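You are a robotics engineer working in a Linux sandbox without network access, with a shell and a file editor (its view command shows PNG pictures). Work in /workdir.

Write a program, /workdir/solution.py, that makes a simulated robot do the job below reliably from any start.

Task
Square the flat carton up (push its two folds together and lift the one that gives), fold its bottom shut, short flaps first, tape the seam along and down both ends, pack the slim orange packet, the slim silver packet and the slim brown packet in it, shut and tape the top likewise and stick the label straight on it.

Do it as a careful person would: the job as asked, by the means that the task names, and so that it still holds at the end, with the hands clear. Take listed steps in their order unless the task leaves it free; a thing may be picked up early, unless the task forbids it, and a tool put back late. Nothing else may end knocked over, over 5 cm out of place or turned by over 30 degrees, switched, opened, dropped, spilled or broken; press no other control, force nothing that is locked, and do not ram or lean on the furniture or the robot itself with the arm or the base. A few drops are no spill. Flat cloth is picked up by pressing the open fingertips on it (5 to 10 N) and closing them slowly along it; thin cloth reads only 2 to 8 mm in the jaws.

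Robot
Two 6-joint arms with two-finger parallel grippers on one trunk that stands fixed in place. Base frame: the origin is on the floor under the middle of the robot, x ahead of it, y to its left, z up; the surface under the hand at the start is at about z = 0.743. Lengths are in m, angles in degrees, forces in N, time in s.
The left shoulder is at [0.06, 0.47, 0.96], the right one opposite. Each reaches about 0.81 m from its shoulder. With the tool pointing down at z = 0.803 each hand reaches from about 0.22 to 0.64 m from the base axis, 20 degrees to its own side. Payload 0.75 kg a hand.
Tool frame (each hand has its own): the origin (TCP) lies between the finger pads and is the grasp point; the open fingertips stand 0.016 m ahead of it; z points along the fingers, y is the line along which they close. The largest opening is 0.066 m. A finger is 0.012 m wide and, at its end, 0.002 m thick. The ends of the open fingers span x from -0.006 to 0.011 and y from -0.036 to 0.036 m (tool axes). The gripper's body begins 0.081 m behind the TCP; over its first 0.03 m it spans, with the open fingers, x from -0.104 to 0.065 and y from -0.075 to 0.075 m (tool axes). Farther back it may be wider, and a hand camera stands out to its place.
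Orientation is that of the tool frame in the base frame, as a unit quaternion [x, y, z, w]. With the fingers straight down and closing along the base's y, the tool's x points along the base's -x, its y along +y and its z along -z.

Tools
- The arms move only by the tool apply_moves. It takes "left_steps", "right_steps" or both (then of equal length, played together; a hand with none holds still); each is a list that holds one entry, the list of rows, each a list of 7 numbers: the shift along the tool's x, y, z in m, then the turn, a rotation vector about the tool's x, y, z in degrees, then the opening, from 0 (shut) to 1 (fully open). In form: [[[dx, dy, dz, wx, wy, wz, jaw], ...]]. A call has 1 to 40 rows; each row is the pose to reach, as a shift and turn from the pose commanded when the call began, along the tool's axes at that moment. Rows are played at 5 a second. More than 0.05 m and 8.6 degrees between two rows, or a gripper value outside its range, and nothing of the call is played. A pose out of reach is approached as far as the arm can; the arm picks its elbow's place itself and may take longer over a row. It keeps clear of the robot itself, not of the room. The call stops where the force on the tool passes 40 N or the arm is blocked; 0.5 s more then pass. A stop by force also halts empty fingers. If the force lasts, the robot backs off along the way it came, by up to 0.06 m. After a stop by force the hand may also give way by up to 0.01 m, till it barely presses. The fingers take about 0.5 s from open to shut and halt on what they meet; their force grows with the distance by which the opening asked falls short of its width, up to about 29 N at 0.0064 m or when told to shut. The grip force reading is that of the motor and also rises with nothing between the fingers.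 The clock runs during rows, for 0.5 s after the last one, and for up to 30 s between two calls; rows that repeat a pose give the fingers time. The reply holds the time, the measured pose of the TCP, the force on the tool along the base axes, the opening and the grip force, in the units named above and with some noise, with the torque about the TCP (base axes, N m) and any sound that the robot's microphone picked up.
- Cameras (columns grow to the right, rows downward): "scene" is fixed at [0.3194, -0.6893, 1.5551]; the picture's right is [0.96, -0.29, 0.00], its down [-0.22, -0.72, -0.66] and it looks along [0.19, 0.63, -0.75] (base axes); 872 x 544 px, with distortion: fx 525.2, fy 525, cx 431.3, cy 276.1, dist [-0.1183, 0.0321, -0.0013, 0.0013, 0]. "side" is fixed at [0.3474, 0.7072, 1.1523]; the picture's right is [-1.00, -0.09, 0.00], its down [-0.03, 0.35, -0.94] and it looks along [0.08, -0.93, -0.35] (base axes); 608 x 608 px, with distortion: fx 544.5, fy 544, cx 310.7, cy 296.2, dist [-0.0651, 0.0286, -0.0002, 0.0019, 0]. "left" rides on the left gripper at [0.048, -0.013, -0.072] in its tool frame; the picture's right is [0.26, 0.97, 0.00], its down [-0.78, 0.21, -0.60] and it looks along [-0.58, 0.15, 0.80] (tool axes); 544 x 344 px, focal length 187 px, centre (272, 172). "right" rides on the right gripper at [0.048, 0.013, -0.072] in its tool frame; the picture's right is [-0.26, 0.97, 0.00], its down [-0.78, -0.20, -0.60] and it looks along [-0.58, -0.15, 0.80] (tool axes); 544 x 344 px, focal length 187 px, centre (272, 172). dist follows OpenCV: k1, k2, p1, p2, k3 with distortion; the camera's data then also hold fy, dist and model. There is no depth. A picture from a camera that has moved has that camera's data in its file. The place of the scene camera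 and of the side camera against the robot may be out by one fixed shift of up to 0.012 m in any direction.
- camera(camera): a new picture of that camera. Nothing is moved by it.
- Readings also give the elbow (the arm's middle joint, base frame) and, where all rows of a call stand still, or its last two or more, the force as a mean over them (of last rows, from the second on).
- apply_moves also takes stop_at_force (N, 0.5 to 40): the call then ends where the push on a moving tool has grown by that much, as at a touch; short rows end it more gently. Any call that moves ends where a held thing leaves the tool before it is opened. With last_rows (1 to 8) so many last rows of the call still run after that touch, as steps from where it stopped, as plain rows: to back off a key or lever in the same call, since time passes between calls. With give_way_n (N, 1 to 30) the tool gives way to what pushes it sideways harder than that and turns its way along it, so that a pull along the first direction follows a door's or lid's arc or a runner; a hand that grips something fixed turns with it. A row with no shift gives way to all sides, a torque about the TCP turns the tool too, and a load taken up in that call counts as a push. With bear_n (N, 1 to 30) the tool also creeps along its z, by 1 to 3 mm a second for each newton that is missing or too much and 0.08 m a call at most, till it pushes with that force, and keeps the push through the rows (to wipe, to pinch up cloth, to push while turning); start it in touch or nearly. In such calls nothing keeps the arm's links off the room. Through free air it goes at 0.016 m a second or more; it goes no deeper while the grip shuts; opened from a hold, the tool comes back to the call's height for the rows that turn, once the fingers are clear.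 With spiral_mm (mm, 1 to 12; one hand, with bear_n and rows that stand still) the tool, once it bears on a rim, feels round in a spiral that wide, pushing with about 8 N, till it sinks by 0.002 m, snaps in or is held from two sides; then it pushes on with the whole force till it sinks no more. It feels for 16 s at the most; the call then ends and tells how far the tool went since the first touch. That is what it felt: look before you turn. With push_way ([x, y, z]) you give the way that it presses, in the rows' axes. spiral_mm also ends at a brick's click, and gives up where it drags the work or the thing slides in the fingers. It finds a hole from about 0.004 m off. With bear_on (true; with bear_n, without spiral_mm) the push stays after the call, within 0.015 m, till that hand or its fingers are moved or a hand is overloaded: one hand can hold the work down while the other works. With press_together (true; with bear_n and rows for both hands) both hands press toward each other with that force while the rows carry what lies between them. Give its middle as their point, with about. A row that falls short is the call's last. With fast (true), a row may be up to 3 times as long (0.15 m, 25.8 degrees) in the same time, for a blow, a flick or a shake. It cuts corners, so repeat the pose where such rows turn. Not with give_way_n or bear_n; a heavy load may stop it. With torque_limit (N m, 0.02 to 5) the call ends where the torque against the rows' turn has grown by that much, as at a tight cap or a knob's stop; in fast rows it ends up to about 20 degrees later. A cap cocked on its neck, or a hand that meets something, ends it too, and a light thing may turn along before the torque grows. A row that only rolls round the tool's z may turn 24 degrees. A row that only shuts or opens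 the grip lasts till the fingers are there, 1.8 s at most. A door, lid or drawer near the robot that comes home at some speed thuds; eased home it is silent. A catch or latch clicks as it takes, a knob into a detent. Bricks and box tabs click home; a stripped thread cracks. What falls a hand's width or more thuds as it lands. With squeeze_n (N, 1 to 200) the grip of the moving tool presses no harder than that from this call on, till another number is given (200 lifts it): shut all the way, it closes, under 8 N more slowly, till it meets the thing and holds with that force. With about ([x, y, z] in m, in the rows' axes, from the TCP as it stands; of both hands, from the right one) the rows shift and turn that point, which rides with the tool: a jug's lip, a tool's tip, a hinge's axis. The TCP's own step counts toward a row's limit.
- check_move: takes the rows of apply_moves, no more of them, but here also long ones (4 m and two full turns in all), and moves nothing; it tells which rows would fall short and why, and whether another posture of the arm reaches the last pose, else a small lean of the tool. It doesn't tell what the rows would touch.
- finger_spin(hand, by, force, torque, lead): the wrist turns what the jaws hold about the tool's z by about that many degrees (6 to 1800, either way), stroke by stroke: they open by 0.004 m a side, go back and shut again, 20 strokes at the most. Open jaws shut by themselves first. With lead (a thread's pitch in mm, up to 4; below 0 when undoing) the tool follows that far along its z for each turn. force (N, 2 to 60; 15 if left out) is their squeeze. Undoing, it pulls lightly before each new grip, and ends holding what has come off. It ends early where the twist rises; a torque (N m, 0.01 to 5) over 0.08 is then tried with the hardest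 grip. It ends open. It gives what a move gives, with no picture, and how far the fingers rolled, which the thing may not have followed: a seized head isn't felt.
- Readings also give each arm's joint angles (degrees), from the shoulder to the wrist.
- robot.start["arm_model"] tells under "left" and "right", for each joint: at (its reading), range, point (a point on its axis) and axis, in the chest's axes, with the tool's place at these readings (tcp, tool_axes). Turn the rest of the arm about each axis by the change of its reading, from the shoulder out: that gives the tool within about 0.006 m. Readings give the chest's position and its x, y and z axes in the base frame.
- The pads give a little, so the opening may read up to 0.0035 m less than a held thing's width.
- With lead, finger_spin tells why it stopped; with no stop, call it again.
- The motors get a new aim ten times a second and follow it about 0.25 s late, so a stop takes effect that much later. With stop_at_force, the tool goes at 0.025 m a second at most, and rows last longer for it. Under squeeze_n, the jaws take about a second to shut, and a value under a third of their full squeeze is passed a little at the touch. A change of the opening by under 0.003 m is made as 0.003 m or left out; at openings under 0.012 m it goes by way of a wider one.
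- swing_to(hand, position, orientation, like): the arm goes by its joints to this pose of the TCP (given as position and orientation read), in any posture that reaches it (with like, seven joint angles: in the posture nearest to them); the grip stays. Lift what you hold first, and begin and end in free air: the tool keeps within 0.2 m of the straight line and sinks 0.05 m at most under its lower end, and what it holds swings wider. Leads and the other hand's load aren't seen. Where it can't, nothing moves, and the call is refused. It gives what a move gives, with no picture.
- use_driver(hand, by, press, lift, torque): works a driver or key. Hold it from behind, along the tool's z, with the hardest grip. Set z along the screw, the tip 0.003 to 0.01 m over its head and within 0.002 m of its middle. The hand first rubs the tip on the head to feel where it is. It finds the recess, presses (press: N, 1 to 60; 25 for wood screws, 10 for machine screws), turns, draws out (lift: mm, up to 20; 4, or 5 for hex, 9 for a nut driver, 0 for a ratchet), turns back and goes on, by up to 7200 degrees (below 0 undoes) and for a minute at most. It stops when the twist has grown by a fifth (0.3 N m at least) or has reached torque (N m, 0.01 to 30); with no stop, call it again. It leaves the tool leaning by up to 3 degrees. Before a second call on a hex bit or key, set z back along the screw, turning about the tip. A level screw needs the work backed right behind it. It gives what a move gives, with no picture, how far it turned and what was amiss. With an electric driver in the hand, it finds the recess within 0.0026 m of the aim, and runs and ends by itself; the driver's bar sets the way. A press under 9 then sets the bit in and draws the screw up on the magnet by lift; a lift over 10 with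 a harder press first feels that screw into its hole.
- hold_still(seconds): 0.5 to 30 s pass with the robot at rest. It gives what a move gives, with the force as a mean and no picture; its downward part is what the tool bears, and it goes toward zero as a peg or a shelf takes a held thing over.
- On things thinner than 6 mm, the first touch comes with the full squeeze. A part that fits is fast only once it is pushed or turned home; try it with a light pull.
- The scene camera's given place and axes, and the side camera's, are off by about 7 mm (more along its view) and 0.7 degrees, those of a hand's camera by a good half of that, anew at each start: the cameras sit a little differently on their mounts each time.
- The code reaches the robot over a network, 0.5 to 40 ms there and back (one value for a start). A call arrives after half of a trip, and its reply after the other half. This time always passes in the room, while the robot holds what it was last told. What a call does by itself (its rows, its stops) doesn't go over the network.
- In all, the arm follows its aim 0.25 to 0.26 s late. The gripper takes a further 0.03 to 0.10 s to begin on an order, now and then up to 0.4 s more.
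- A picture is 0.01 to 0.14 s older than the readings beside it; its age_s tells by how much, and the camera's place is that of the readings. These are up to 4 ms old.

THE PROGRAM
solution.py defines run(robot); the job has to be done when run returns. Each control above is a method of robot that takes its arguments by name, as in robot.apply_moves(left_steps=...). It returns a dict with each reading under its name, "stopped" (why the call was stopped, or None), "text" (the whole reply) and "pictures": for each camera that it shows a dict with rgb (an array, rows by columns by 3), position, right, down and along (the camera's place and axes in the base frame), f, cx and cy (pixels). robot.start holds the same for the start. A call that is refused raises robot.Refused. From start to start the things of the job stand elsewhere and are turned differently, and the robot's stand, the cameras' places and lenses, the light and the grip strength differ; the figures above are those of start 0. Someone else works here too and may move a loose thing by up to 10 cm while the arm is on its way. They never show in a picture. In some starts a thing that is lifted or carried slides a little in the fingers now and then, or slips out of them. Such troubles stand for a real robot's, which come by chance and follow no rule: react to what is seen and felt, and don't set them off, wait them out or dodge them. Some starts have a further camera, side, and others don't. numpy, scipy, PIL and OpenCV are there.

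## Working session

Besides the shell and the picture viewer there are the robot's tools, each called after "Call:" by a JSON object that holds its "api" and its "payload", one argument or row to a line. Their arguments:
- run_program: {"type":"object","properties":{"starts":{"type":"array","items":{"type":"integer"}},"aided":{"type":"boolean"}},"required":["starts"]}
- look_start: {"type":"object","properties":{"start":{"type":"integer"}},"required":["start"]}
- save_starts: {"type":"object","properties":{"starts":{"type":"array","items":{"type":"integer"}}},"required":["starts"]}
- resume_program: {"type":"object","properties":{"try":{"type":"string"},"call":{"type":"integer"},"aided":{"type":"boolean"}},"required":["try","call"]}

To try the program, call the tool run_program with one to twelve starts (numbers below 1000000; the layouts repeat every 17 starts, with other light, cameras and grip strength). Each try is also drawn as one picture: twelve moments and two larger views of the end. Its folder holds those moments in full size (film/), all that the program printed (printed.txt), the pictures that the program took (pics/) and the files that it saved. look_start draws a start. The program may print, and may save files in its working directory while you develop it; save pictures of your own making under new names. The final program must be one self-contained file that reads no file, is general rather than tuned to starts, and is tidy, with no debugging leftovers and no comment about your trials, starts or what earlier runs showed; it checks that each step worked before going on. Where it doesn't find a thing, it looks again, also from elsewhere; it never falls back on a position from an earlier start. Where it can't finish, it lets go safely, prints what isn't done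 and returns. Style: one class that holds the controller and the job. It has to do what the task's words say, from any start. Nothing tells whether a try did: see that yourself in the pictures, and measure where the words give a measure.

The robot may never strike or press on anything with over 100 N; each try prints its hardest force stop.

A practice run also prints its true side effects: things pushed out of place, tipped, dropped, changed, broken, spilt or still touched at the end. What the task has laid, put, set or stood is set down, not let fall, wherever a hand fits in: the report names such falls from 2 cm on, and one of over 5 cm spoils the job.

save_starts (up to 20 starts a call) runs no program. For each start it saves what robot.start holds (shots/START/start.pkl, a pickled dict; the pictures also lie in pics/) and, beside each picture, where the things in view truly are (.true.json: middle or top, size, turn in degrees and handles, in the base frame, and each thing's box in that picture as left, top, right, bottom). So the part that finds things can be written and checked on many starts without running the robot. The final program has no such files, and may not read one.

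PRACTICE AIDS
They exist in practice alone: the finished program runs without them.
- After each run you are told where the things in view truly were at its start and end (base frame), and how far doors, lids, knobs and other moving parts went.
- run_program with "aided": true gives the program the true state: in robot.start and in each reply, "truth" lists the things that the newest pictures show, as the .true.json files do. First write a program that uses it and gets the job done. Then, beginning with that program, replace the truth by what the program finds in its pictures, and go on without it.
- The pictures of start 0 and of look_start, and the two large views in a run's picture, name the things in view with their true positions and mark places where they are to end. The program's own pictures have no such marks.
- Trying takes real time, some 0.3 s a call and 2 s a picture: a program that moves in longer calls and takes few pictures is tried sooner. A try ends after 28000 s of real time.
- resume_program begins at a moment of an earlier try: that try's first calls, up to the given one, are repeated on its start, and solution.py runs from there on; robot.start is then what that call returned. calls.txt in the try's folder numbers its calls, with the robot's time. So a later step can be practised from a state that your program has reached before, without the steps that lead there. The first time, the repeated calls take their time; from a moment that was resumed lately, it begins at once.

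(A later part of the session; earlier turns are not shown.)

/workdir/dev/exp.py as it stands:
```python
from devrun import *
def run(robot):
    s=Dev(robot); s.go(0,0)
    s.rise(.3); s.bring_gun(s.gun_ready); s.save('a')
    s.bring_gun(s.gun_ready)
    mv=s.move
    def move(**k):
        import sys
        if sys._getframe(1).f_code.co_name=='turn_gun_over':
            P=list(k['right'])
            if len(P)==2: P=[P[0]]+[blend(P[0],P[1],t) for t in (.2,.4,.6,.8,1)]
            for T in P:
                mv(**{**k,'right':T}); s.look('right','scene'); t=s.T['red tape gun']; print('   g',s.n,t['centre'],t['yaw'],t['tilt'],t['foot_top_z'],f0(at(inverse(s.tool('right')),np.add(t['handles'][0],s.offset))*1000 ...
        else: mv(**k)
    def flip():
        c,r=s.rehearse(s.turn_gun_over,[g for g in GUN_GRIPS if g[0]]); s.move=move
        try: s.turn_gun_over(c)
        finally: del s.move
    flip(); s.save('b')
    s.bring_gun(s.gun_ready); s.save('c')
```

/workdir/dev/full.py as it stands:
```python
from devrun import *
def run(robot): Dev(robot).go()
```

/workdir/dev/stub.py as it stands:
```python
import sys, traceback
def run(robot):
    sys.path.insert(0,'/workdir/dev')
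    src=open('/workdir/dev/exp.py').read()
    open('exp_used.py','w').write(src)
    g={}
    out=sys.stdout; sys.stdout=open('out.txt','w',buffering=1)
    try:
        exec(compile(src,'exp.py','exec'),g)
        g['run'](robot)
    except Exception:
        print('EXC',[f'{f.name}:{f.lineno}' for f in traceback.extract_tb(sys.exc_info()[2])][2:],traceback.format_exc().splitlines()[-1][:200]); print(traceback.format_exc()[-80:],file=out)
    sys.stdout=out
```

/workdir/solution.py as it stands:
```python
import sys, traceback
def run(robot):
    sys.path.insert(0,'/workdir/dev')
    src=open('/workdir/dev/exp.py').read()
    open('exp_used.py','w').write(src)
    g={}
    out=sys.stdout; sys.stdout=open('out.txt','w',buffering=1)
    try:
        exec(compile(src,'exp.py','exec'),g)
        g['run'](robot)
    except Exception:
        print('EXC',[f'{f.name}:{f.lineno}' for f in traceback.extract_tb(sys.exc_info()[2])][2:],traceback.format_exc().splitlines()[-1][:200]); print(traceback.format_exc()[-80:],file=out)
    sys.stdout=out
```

Call:
{"api": "run_program", "payload": {
  "starts": [16,3],
  "aided": true
}}

```text
start 16: the program ran to its end; ended at 303 s after 195 calls; force stops 0; side effects: none; picture: runs/068_start16/film.png
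truly, at the start (base frame, m): flat carton middle [0.492, -0.123, 0.736], turned -95.0 degrees; slim orange packet middle [0.395, 0.132, 0.746], turned -93.0 degrees; flat carton inside top [0.448, -0.119, 0.823], turned -95.0 degrees; slim silver packet middle [0.48, 0.124, 0.746], turned -95.0 degrees; slim brown packet middle [0.563, 0.218, 0.746], turned 84.0 degrees; label middle [0.655, 0.123, 0.81], turned -95.0 degrees; flat carton front bottom flap middle [0.399, -0.115, 0.736], turned to 0.0 degrees (shut 90.0, open 0.0); flat carton left bottom flap middle [0.406, -0.08, 0.743], turned to 0.0 degrees (shut 90.0, open 0.0); flat carton left wall middle [0.496, -0.088, 0.743], turned to 2.0 degrees (shut 90.0, open 0.0); flat carton back bottom flap middle [0.384, -0.284, 0.746], turned to 0.0 degrees (shut 90.0, open 0.0); flat carton back wall middle [0.477, -0.292, 0.746], turned to 178.0 degrees (shut 90.0, open 0.0); flat carton right bottom flap middle [0.385, -0.319, 0.739], turned to -0.0 degrees (shut 90.0, open 0.0); flat carton right wall middle [0.474, -0.327, 0.739], turned to 2.0 degrees (shut 90.0, open 0.0); flat carton left top flap middle [0.585, -0.096, 0.743], turned to 0.0 degrees (shut 90.0, open 0.0); flat carton front top flap middle [0.586, -0.131, 0.736], turned to 0.0 degrees (shut 90.0, open 0.0); flat carton back top flap middle [0.571, -0.301, 0.746], turned to 0.0 degrees (shut 90.0, open 0.0)
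truly, at the end (base frame, m): flat carton middle [0.458, -0.031, 0.736], turned -93.0 degrees; slim orange packet middle [0.391, 0.159, 0.746], turned -96.0 degrees; flat carton inside top [0.413, -0.029, 0.823], turned -93.0 degrees; slim silver packet middle [0.479, 0.156, 0.746], turned -94.0 degrees; slim brown packet middle [0.563, 0.218, 0.746], turned 84.0 degrees; label middle [0.655, 0.123, 0.81], turned -95.0 degrees; red tape gun middle [0.475, -0.415, 0.764], turned 54.0 degrees; flat carton right bottom flap middle [0.358, -0.231, 0.739], turned to 0.0 degrees (shut 90.0, open 0.0); flat carton back wall middle [0.45, -0.201, 0.746], turned to 178.0 degrees (shut 90.0, open 0.0); flat carton back top flap middle [0.543, -0.205, 0.746], turned to 0.4 degrees (shut 90.0, open 0.0); flat carton back bottom flap middle [0.356, -0.196, 0.746], turned to 0.1 degrees (shut 90.0, open 0.0); block holder middle [0.441, -0.811, 0.745], turned -5.0 degrees; drilled rail middle [0.277, 0.64, 0.744], turned -5.0 degrees; finger loop middle [0.284, 0.715, 0.761], turned -5.0 degrees
truly, parts that move: flat carton front bottom flap turns from 90 (shut) to 0 (open) degrees: 0 at the start, 0 to 0 on the way, -0 at the end; flat carton left bottom flap turns from 90 (shut) to 0 (open) degrees: 0 at the start, 0 to 0.1 on the way, 0.1 at the end; flat carton left wall turns from 90 (shut) to 0 (open) degrees: 2 at the start, 2 to 2 on the way, 2 at the end; flat carton back bottom flap turns from 90 (shut) to 0 (open) degrees: 0 at the start, 0 to 0.1 on the way, 0.1 at the end; flat carton back wall turns from 90 (shut) to 0 (open) degrees: 178 at the start, 178 to 178 on the way, 178 at the end; flat carton right bottom flap turns from 90 (shut) to 0 (open) degrees: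 -0 at the start, -0 to -0 on the way, 0 at the end; flat carton right wall turns from 90 (shut) to 0 (open) degrees: 2 at the start, 2 to 2 on the way, 2 at the end; flat carton left top flap turns from 90 (shut) to 0 (open) degrees: 0 at the start, 0 to 0 on the way, -0 at the end

start 3: the program ran to its end; ended at 253 s after 172 calls; force stops 0; side effects: none; picture: runs/068_start3/film.png
truly, at the start (base frame, m): flat carton middle [0.499, -0.101, 0.746], turned -105.0 degrees; slim orange packet middle [0.356, 0.145, 0.756], turned -88.0 degrees; flat carton inside top [0.456, -0.089, 0.833], turned -105.0 degrees; slim silver packet middle [0.44, 0.206, 0.756], turned -87.0 degrees; slim brown packet middle [0.55, 0.158, 0.756], turned -91.0 degrees; label middle [0.641, 0.147, 0.82], turned -94.0 degrees; flat carton front bottom flap middle [0.408, -0.076, 0.746], turned to 0.0 degrees (shut 90.0, open 0.0); flat carton left bottom flap middle [0.421, -0.043, 0.753], turned to 0.0 degrees (shut 90.0, open 0.0); flat carton back bottom flap middle [0.364, -0.24, 0.756], turned to 0.0 degrees (shut 90.0, open 0.0); flat carton left wall middle [0.508, -0.067, 0.753], turned to 2.0 degrees (shut 90.0, open 0.0); flat carton right bottom flap middle [0.358, -0.275, 0.749], turned to -0.0 degrees (shut 90.0, open 0.0); flat carton back wall middle [0.454, -0.264, 0.756], turned to 178.0 degrees (shut 90.0, open 0.0); finger loop middle [0.172, 0.724, 0.771], turned 3.0 degrees; flat carton right wall middle [0.445, -0.299, 0.749], turned to 2.0 degrees (shut 90.0, open 0.0); flat carton left top flap middle [0.595, -0.09, 0.753], turned to 0.0 degrees (shut 90.0, open 0.0); flat carton front top flap middle [0.589, -0.125, 0.746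], turned to 0.0 degrees (shut 90.0, open 0.0)
truly, at the end (base frame, m): flat carton middle [0.508, -0.065, 0.746], turned -132.0 degrees; slim orange packet middle [0.356, 0.145, 0.756], turned -88.0 degrees; flat carton inside top [0.474, -0.035, 0.833], turned -132.0 degrees; slim silver packet middle [0.44, 0.206, 0.756], turned -87.0 degrees; slim brown packet middle [0.55, 0.158, 0.756], turned -91.0 degrees; label middle [0.641, 0.147, 0.82], turned -94.0 degrees; red tape gun middle [0.446, -0.462, 0.772], turned 56.0 degrees; flat carton right top flap middle [0.439, -0.278, 0.749], turned to -0.0 degrees (shut 90.0, open 0.0); block holder middle [0.535, -0.767, 0.755], turned 3.0 degrees; flat carton back top flap middle [0.465, -0.254, 0.756], turned to 0.3 degrees (shut 90.0, open 0.0); flat carton right wall middle [0.371, -0.218, 0.749], turned to 2.0 degrees (shut 90.0, open 0.0); flat carton back wall middle [0.395, -0.192, 0.756], turned to 178.0 degrees (shut 90.0, open 0.0); printing block middle [0.415, -0.893, 0.768], turned -81.0 degrees; printing block middle [0.503, -0.889, 0.768], turned -96.0 degrees; flat carton right bottom flap middle [0.304, -0.159, 0.749], turned to -0.0 degrees (shut 90.0, open 0.0); printing block middle [0.591, -0.885, 0.768], turned -84.0 degrees
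truly, parts that move: flat carton front bottom flap turns from 90 (shut) to 0 (open) degrees: 0 at the start, 0 to 0 on the way, 0 at the end; flat carton left bottom flap turns from 90 (shut) to 0 (open) degrees: 0 at the start, 0 to 0 on the way, 0 at the end; flat carton back bottom flap turns from 90 (shut) to 0 (open) degrees: 0 at the start, 0 to 0 on the way, 0 at the end; flat carton left wall turns from 90 (shut) to 0 (open) degrees: 2 at the start, 2 to 2 on the way, 2 at the end; flat carton right bottom flap turns from 90 (shut) to 0 (open) degrees: -0 at the start, -0 to -0 on the way, -0 at the end; flat carton back wall turns from 90 (shut) to 0 (open) degrees: 178 at the start, 178 to 178 on the way, 178 at the end; flat carton right wall turns from 90 (shut) to 0 (open) degrees: 2 at the start, 2 to 2 on the way, 2 at the end; flat carton left top flap turns from 90 (shut) to 0 (open) degrees: 0 at the start, 0 to 0 on the way, 0 at the end
hand): the held thing left the tool; the commanded pose is now the measured one
```

```bash
cd /workdir/dev; for s in 16 3; do tail -n +4 /workdir/runs/068_start$s/out.txt | cut -c1-130; done
```

```text
  > slide_gun [(0, 0, 0, 180), (0, 0, 0, 180)] room 1.0 1.0
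  gun 84 moved 0 err -1,2 -0.1 score 0.38 80 tilt 0
CK 91 a t 161.6 c 0.458,-0.035,0.736 y-91 t0 w2 b0,-0,0,0 t0,-0,0,0
  gun 101 moved 98 err -1,1 -0.2 score 0.75,0.34 337 tilt 0
  > turn_gun_over [(-0.065, 0, 0, 180), (-0.065, 0, 0, 180)] room 1.0 1.0
  gun 104 moved 1 err -1,1 -0.2 score 0.55 102 tilt 0
   g 111 [0.475, -0.415, 0.788] 54.0 10 [0.733, 0.844] -34,0,1 0.0218
   g 114 [0.48, -0.406, 0.814] 54.0 21 [0.731, 0.897] -34,-1,8 0.0218
   g 117 [0.481, -0.402, 0.84] 54.0 34 [0.731, 0.95] -34,0,17 0.0218
   g 120 [0.478, -0.405, 0.864] 54.0 49 [0.729, 0.998] -31,0,25 0.0218
   g 123 [0.462, -0.428, 0.885] 54.0 71 [0.73, 1.04] -23,0,37 0.0219
   g 126 [0.469, -0.418, 0.935] 55.0 72 [0.78, 1.09] -23,-0,37 0.0217
   g 130 [0.587, -0.309, 0.906] 57.0 105 [0.749, 1.062] -20,1,39 0.0217
   g 133 [0.583, -0.32, 0.892] 55.0 114 [0.739, 1.044] -18,-0,41 0.022
   g 136 [0.555, -0.354, 0.872] 56.0 131 [0.736, 1.008] -7,0,45 0.0217
   g 139 [0.528, -0.393, 0.852] 56.0 143 [0.736, 0.968] 0,-1,46 0.0218
   g 142 [0.507, -0.423, 0.823] 56.0 157 [0.736, 0.91] 9,-0,46 0.0217
   g 145 [0.492, -0.444, 0.789] 56.0 172 [0.737, 0.84] 18,-0,43 0.0218
   g 148 [0.489, -0.451, 0.762] 56.0 176 [0.723, 0.801] 25,-0,38 0.0218
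CK 152 b t 218.2 c 0.458,-0.035,0.740 y-91 t2 w2 b0,0,0,0 t-0,0,0,0
  gun 162 moved 118 err 0,2 0.1 score 0.01,0.69 176 tilt 176
  > turn_gun_over [(-0.065, 0, 0, 180), (-0.065, 0, 0, 180)] room 1.0 1.0
  gun 165 moved 2 err -1,1 0.5 score 0.46 63 tilt 176
  gun 185 moved 118 err 0,2 -0.4 score 0.72,0.19 294 tilt 0
  > slide_gun [(0, 0, 0, 180), (0, 0, 0, 180)] room 1.0 1.0
  gun 188 moved 0 err -0,2 -0.4 score 0.49 97 tilt 0
CK 195 c t 303.1 c 0.458,-0.031,0.736 y-93 t0 w2 b0,0,-0,0 t-0,0,0,0
  > slide_gun [(0, 0, 0, 180), (0, 0, 0, 180)] room 1.0 1.0
  gun 85 moved 1 err 7,1 1.3 score 0.43 86 tilt 0
CK 93 a t 166.3 c 0.508,-0.065,0.746 y-131 t0 w2 b0,-0,0,0 t0,-0,0,0
  gun 103 moved 94 err 2,-5 0.7 score 0.71,0.28 339 tilt 0
  > turn_gun_over [(-0.065, 0, 0, 180), (-0.065, 0, 0, 180)] room 1.0 1.0
  gun 106 moved 1 err 1,-4 0.7 score 0.52 86 tilt 0
   g 114 [0.464, -0.42, 0.799] 53.0 10 [0.743, 0.855] -30,8,-0 0.0218
   g 117 [0.468, -0.413, 0.826] 54.0 22 [0.742, 0.91] -32,7,7 0.0218
   g 120 [0.468, -0.409, 0.851] 54.0 34 [0.741, 0.961] -32,7,15 0.0218
   g 123 [0.464, -0.415, 0.875] 54.0 49 [0.739, 1.01] -28,7,25 0.0218
   g 126 [0.447, -0.438, 0.895] 55.0 72 [0.74, 1.051] -19,7,36 0.0218
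   g 129 [0.443, -0.44, 0.94] 57.0 80 [0.784, 1.097] -15,6,40 0.0218
   g 133 [0.587, -0.304, 0.921] 55.0 113 [0.769, 1.074] -18,-4,40 0.0218
   g 136 [0.569, -0.326, 0.891] 55.0 115 [0.739, 1.043] -17,-5,39 0.0218
   g 139 [0.54, -0.368, 0.878] 55.0 127 [0.738, 1.018] -9,-5,43 0.0218
   g 142 [0.513, -0.407, 0.858] 54.0 140 [0.737, 0.979] -2,-6,44 0.0218
   g 145 [0.492, -0.432, 0.829] 54.0 155 [0.737, 0.921] 7,-8,44 0.0218
   g 148 [0.476, -0.453, 0.796] 54.0 170 [0.739, 0.853] 16,-8,41 0.0218
   g 151 [0.472, -0.46, 0.772] 55.0 176 [0.733, 0.811] 25,-9,34 0.0218
CK 155 b t 223.7 c 0.508,-0.065,0.746 y-132 t0 w2 b0,-0,0,0 t0,-0,0,0
  gun 165 moved 119 err 2,-6 1.9 score 0.01,0.54 153 tilt 175
  > turn_gun_over [(-0.065, 0, 0, 180), (-0.065, 0, 0, 180)] room 1.0 1.0
  gun 168 moved 6 err 2,-7 1.5 score 0.42 55 tilt 174
   >> 172 turn_gun_over:1163 move stopped in row 6 (right hand): the held thing left the tool; the commanded pose is now the measu
EXC ['bring_gun:1176', 'perform:452', 'turn_gun_over:1163', 'move:504', 'play:49', 'play:491'] RuntimeError: stopped in row 6 (rig
```

```bash
cd /workdir/dev; cat pdry.sh; SHOW=slide_gun sh pdry.sh 2>&1 | cut -c1-150 | awk '{k=$0; if(k!=p) print; p=k}' | head -70; cp sol.py sol_069.py; cp sol.py /workdir/solution.py
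```

```text
for g in "0 1 2 3 4 5 6 7" "8 9 10 11 12 13 14 15 16"; do ( OMP_NUM_THREADS=1 python /workdir/dev/dry.py $g > /tmp/dry2_$(echo $g | cut -d' ' -f1).txt 2>&1 ) & done; wait; cat /tmp/dry2_?.txt | grep -v -E '^$|finger-handle' | sed -E 's/\| pack brown 0 [^|]*room -[0-9.]+ 1.0 ?/|rake/' | cut -c1-250 | head -40
0 | ok | 942 | slide_gun [(0, 0, 0, 180), (0, 0, 0, 180)] room 1.0 1.0 | slide_gun [(0, 0, 0, 180), (0, 0, 0, 180)] room 1.0 1.0 | pack orange 1 [(0.0
1 | ok | 911 | slide_gun [(0, 0, 0, 180), (0, 0, 0, 180)] room 1.0 1.0 | slide_gun [(0, 0, 0, 180), (0, 0, 0, 180)] room 1.0 1.0 | slide_gun [(0, 0, 0
2 | ok | 919 | slide_gun [(0, 0, 0, 180), (0, 0, 0, 180)] room 1.0 1.0 | slide_gun [(0, 0, 0, 180), (0, 0, 0, 180)] room 1.0 1.0 | slide_gun [(0, 0, 0
3 | ok | 951 | slide_gun [(0, 0, 0, 180), (0, 0, 0, 180)] room 1.0 1.0 | slide_gun [(0, 0, 0, 180), (0, 0, 0, 180)] room 1.0 1.0 |rake| slide_gun [(0,
4 | ok | 924 | slide_gun [(0, 0, 0, 180), (0, 0, 0, 180)] room 1.0 1.0 | slide_gun [(0, 0, 0, 180), (0, 0, 0, 180)] room 1.0 1.0 | slide_gun [(0, 0, 0
5 | ok | 912 | slide_gun [(0, 0, 0, 180), (0, 0, 0, 180)] room 1.0 1.0 | slide_gun [(0, 0, 0, 180), (0, 0, 0, 180)] room 1.0 1.0 | slide_gun [(0, 0, 0
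6 | ok | 914 | slide_gun [(0, 0, 0, 180), (0, 0, 0, 180)] room 1.0 1.0 | slide_gun [(0, 0, 0, 180), (0, 0, 0, 180)] room 1.0 1.0 |rake| slide_gun [(0,
7 | ok | 923 | slide_gun [(0, 0, 0, 180), (0, 0, 0, 180)] room 1.0 1.0 | slide_gun [(0, 0, 0, 180), (0, 0, 0, 180)] room 1.0 1.0 | slide_gun [(0, 0, 0
open_carton r finger-gun 1404 - 4:2 6:0
open_up r finger-gun 853 - 4:2 6:2
open_carton l finger-packet 1404 - 7:1
open_up l finger-packet 853 - 7:1
square_carton l finger-packet 1410 - 7:1
8 | ok | 926 | slide_gun [(0, 0, 0, 180), (0, 0, 0, 180)] room 1.0 1.0 | slide_gun [(0, 0, 0, 180), (0, 0, 0, 180)] room 1.0 1.0 | slide_gun [(0, 0, 0
9 | ok | 912 | slide_gun [(0, 0, 0, 180), (0, 0, 0, 180)] room 1.0 1.0 | slide_gun [(0, 0, 0, 180), (0, 0, 0, 180)] room 1.0 1.0 | pack brown 0 [(0.03
10 | ok | 932 | slide_gun [(0, 0, 0, 180), (0, 0, 0, 180)] room 1.0 1.0 | slide_gun [(0, 0, 0, 180), (0, 0, 0, 180)] room 1.0 1.0 | slide_gun [(0, 0, 
11 | ok | 911 | slide_gun [(0, 0, 0, 180), (0, 0, 0, 180)] room 1.0 1.0 | slide_gun [(0, 0, 0, 180), (0, 0, 0, 180)] room 1.0 1.0 |rake| slide_gun [(0
12 | ok | 908 | slide_gun [(0, 0, 0, 180), (0, 0, 0, 180)] room 1.0 1.0 | slide_gun [(0, 0, 0, 180), (0, 0, 0, 180)] room 1.0 1.0 | slide_gun [(0, 0, 
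13 | ok | 904 | slide_gun [(0, 0, 0, 180), (0, 0, 0, 180)] room 1.0 1.0 | slide_gun [(0, 0, 0, 180), (0, 0, 0, 180)] room 1.0 1.0 | slide_gun [(0, 0, 
14 | the work is out of reach['achieve:1496', 'return_gun:1440', 'bring_gun:1179'] | 407 | open_up [5, 45] r@850 q2 room 0.8 0.4 | square_up [5, 10] r
15 | ok | 896 | slide_gun [(0, 0, 0, 180), (0, 0, 0, 180)] room 1.0 1.0 | slide_gun [(0, 0, 0, 180), (0, 0, 0, 180)] room 1.0 1.0 | slide_gun [(0, 0, 
16 | ok | 915 | slide_gun [(0, 0, 0, 180), (0, 0, 0, 180)] room 1.0 1.0 | slide_gun [(0, 0, 0, 180), (0, 0, 0, 180)] room 1.0 1.0 | slide_gun [(0, 0, 
open_carton r finger-gun 1404 - 9:-8 13:-11
open_up r finger-gun 853 - 9:-6 13:-8
label_box l rail-plate 1469 - 16:4
```

Call:
{"api": "run_program", "payload": {
  "starts": [18]
}}

```text
start 18: the program ran to its end; ended at 1104 s after 727 calls; force stops 0; side effects: none; picture: runs/069_start18/film.png
truly, at the start (base frame, m): flat carton middle [0.483, -0.062, 0.734], turned -71.0 degrees; slim orange packet middle [0.343, 0.146, 0.744], turned -77.0 degrees; flat carton inside top [0.441, -0.076, 0.821], turned -71.0 degrees; slim silver packet middle [0.423, 0.22, 0.744], turned -80.0 degrees; slim brown packet middle [0.505, 0.226, 0.744], turned -79.0 degrees; label middle [0.613, 0.261, 0.808], turned -101.0 degrees; flat carton left bottom flap middle [0.386, -0.058, 0.741], turned to 0.0 degrees (shut 90.0, open 0.0); flat carton front bottom flap middle [0.394, -0.092, 0.734], turned to 0.0 degrees (shut 90.0, open 0.0); flat carton left wall middle [0.471, -0.028, 0.741], turned to 2.0 degrees (shut 90.0, open 0.0); label feeder middle [0.639, 0.257, 0.77], turned -101.0 degrees; flat carton back bottom flap middle [0.449, -0.253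, 0.744], turned to 0.0 degrees (shut 90.0, open 0.0); flat carton right bottom flap middle [0.464, -0.285, 0.737], turned to -0.0 degrees (shut 90.0, open 0.0); flat carton left top flap middle [0.557, 0.001, 0.741], turned to 0.0 degrees (shut 90.0, open 0.0); flat carton back wall middle [0.538, -0.222, 0.744], turned to 178.0 degrees (shut 90.0, open 0.0); flat carton front top flap middle [0.572, -0.031, 0.734], turned to 0.0 degrees (shut 90.0, open 0.0); flat carton right wall middle [0.549, -0.256, 0.737], turned to 2.0 degrees (shut 90.0, open 0.0)
truly, at the end (base frame, m): flat carton middle [0.458, -0.009, 0.785], turned -25.0 degrees; slim orange packet middle [0.465, -0.043, 0.751], turned -25.0 degrees; flat carton inside top [0.421, -0.087, 0.74], turned -25.0 degrees; slim silver packet middle [0.387, -0.135, 0.751], turned -24.0 degrees; slim brown packet middle [0.438, -0.097, 0.751], turned 156.0 degrees; label middle [0.405, -0.124, 0.838], turned -115.0 degrees; flat carton back wall middle [0.384, -0.166, 0.785], turned to 90.1 degrees (shut 90.0, open 0.0); flat carton back top flap middle [0.403, -0.127, 0.835], turned to 90.2 degrees (shut 90.0, open 0.0); flat carton left top flap middle [0.35, -0.054, 0.832], turned to 89.9 degrees (shut 90.0, open 0.0); flat carton front top flap middle [0.44, -0.048, 0.835], turned to 90.2 degrees (shut 90.0, open 0.0); flat carton left wall middle [0.311, -0.036, 0.785], turned to 89.9 degrees (shut 90.0, open 0.0); flat carton right top flap middle [0.492, -0.121, 0.832], turned to 89.9 degrees (shut 90.0, open 0.0); flat carton back bottom flap middle [0.403, -0.127, 0.734], turned to 90.0 degrees (shut 90.0, open 0.0); flat carton left bottom flap middle [0.35, -0.054, 0.738], turned to 89.7 degrees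 (shut 90.0, open 0.0); flat carton right wall middle [0.531, -0.139, 0.785], turned to 89.9 degrees (shut 90.0, open 0.0); flat carton front bottom flap middle [0.44, -0.048, 0.734], turned to 90.0 degrees (shut 90.0, open 0.0)
truly, parts that move: flat carton left bottom flap turns from 90 (shut) to 0 (open) degrees: 0 at the start, 0 to 158.8 on the way, 89.7 at the end; flat carton front bottom flap turns from 90 (shut) to 0 (open) degrees: 0 at the start, 0 to 90.5 on the way, 90 at the end; flat carton left wall turns from 90 (shut) to 0 (open) degrees: 2 at the start, 2 to 135 on the way, 89.9 at the end; flat carton back bottom flap turns from 90 (shut) to 0 (open) degrees: 0 at the start, -1.1 to 90.5 on the way, 90 at the end; flat carton right bottom flap turns from 90 (shut) to 0 (open) degrees: -0 at the start, -0.1 to 146.6 on the way, 89.7 at the end; flat carton left top flap turns from 90 (shut) to 0 (open) degrees: 0 at the start, 0 to 142.7 on the way, 89.9 at the end; flat carton back wall turns from 90 (shut) to 0 (open) degrees: 178 at the start, 45 to 178 on the way, 90.1 at the end; flat carton front top flap turns from 90 (shut) to 0 (open) degrees: 0 at the start, 0 to 90.3 on the way, 90.2 at the end
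The parcel is finished.
```

View /workdir/runs/069_start18/film.png

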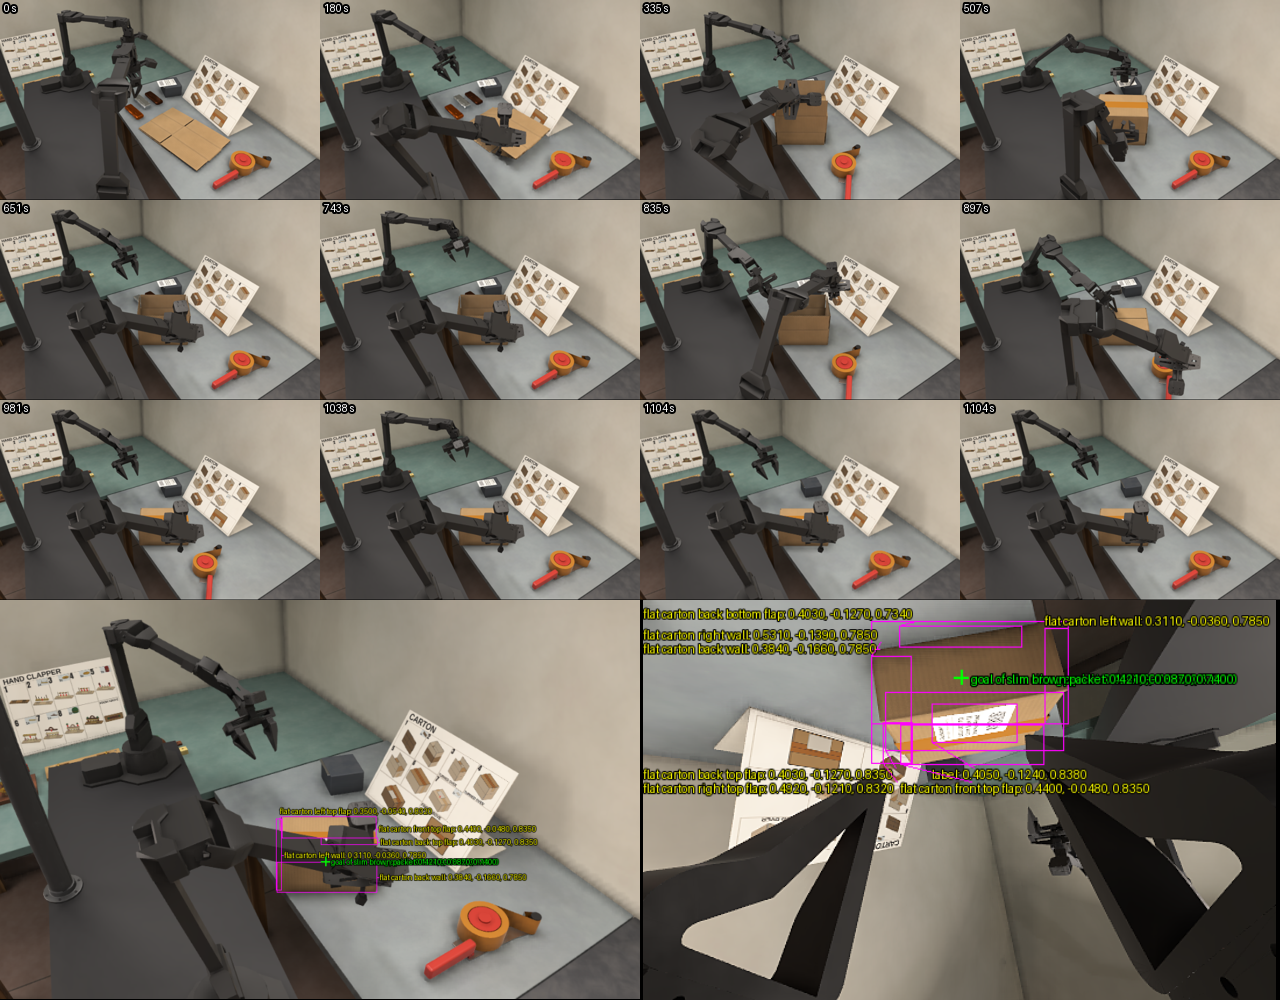

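```bash
cd /workdir/dev; cp stub.py /workdir/solution.py; cp full.py exp.py
```

```text
(no output)
```

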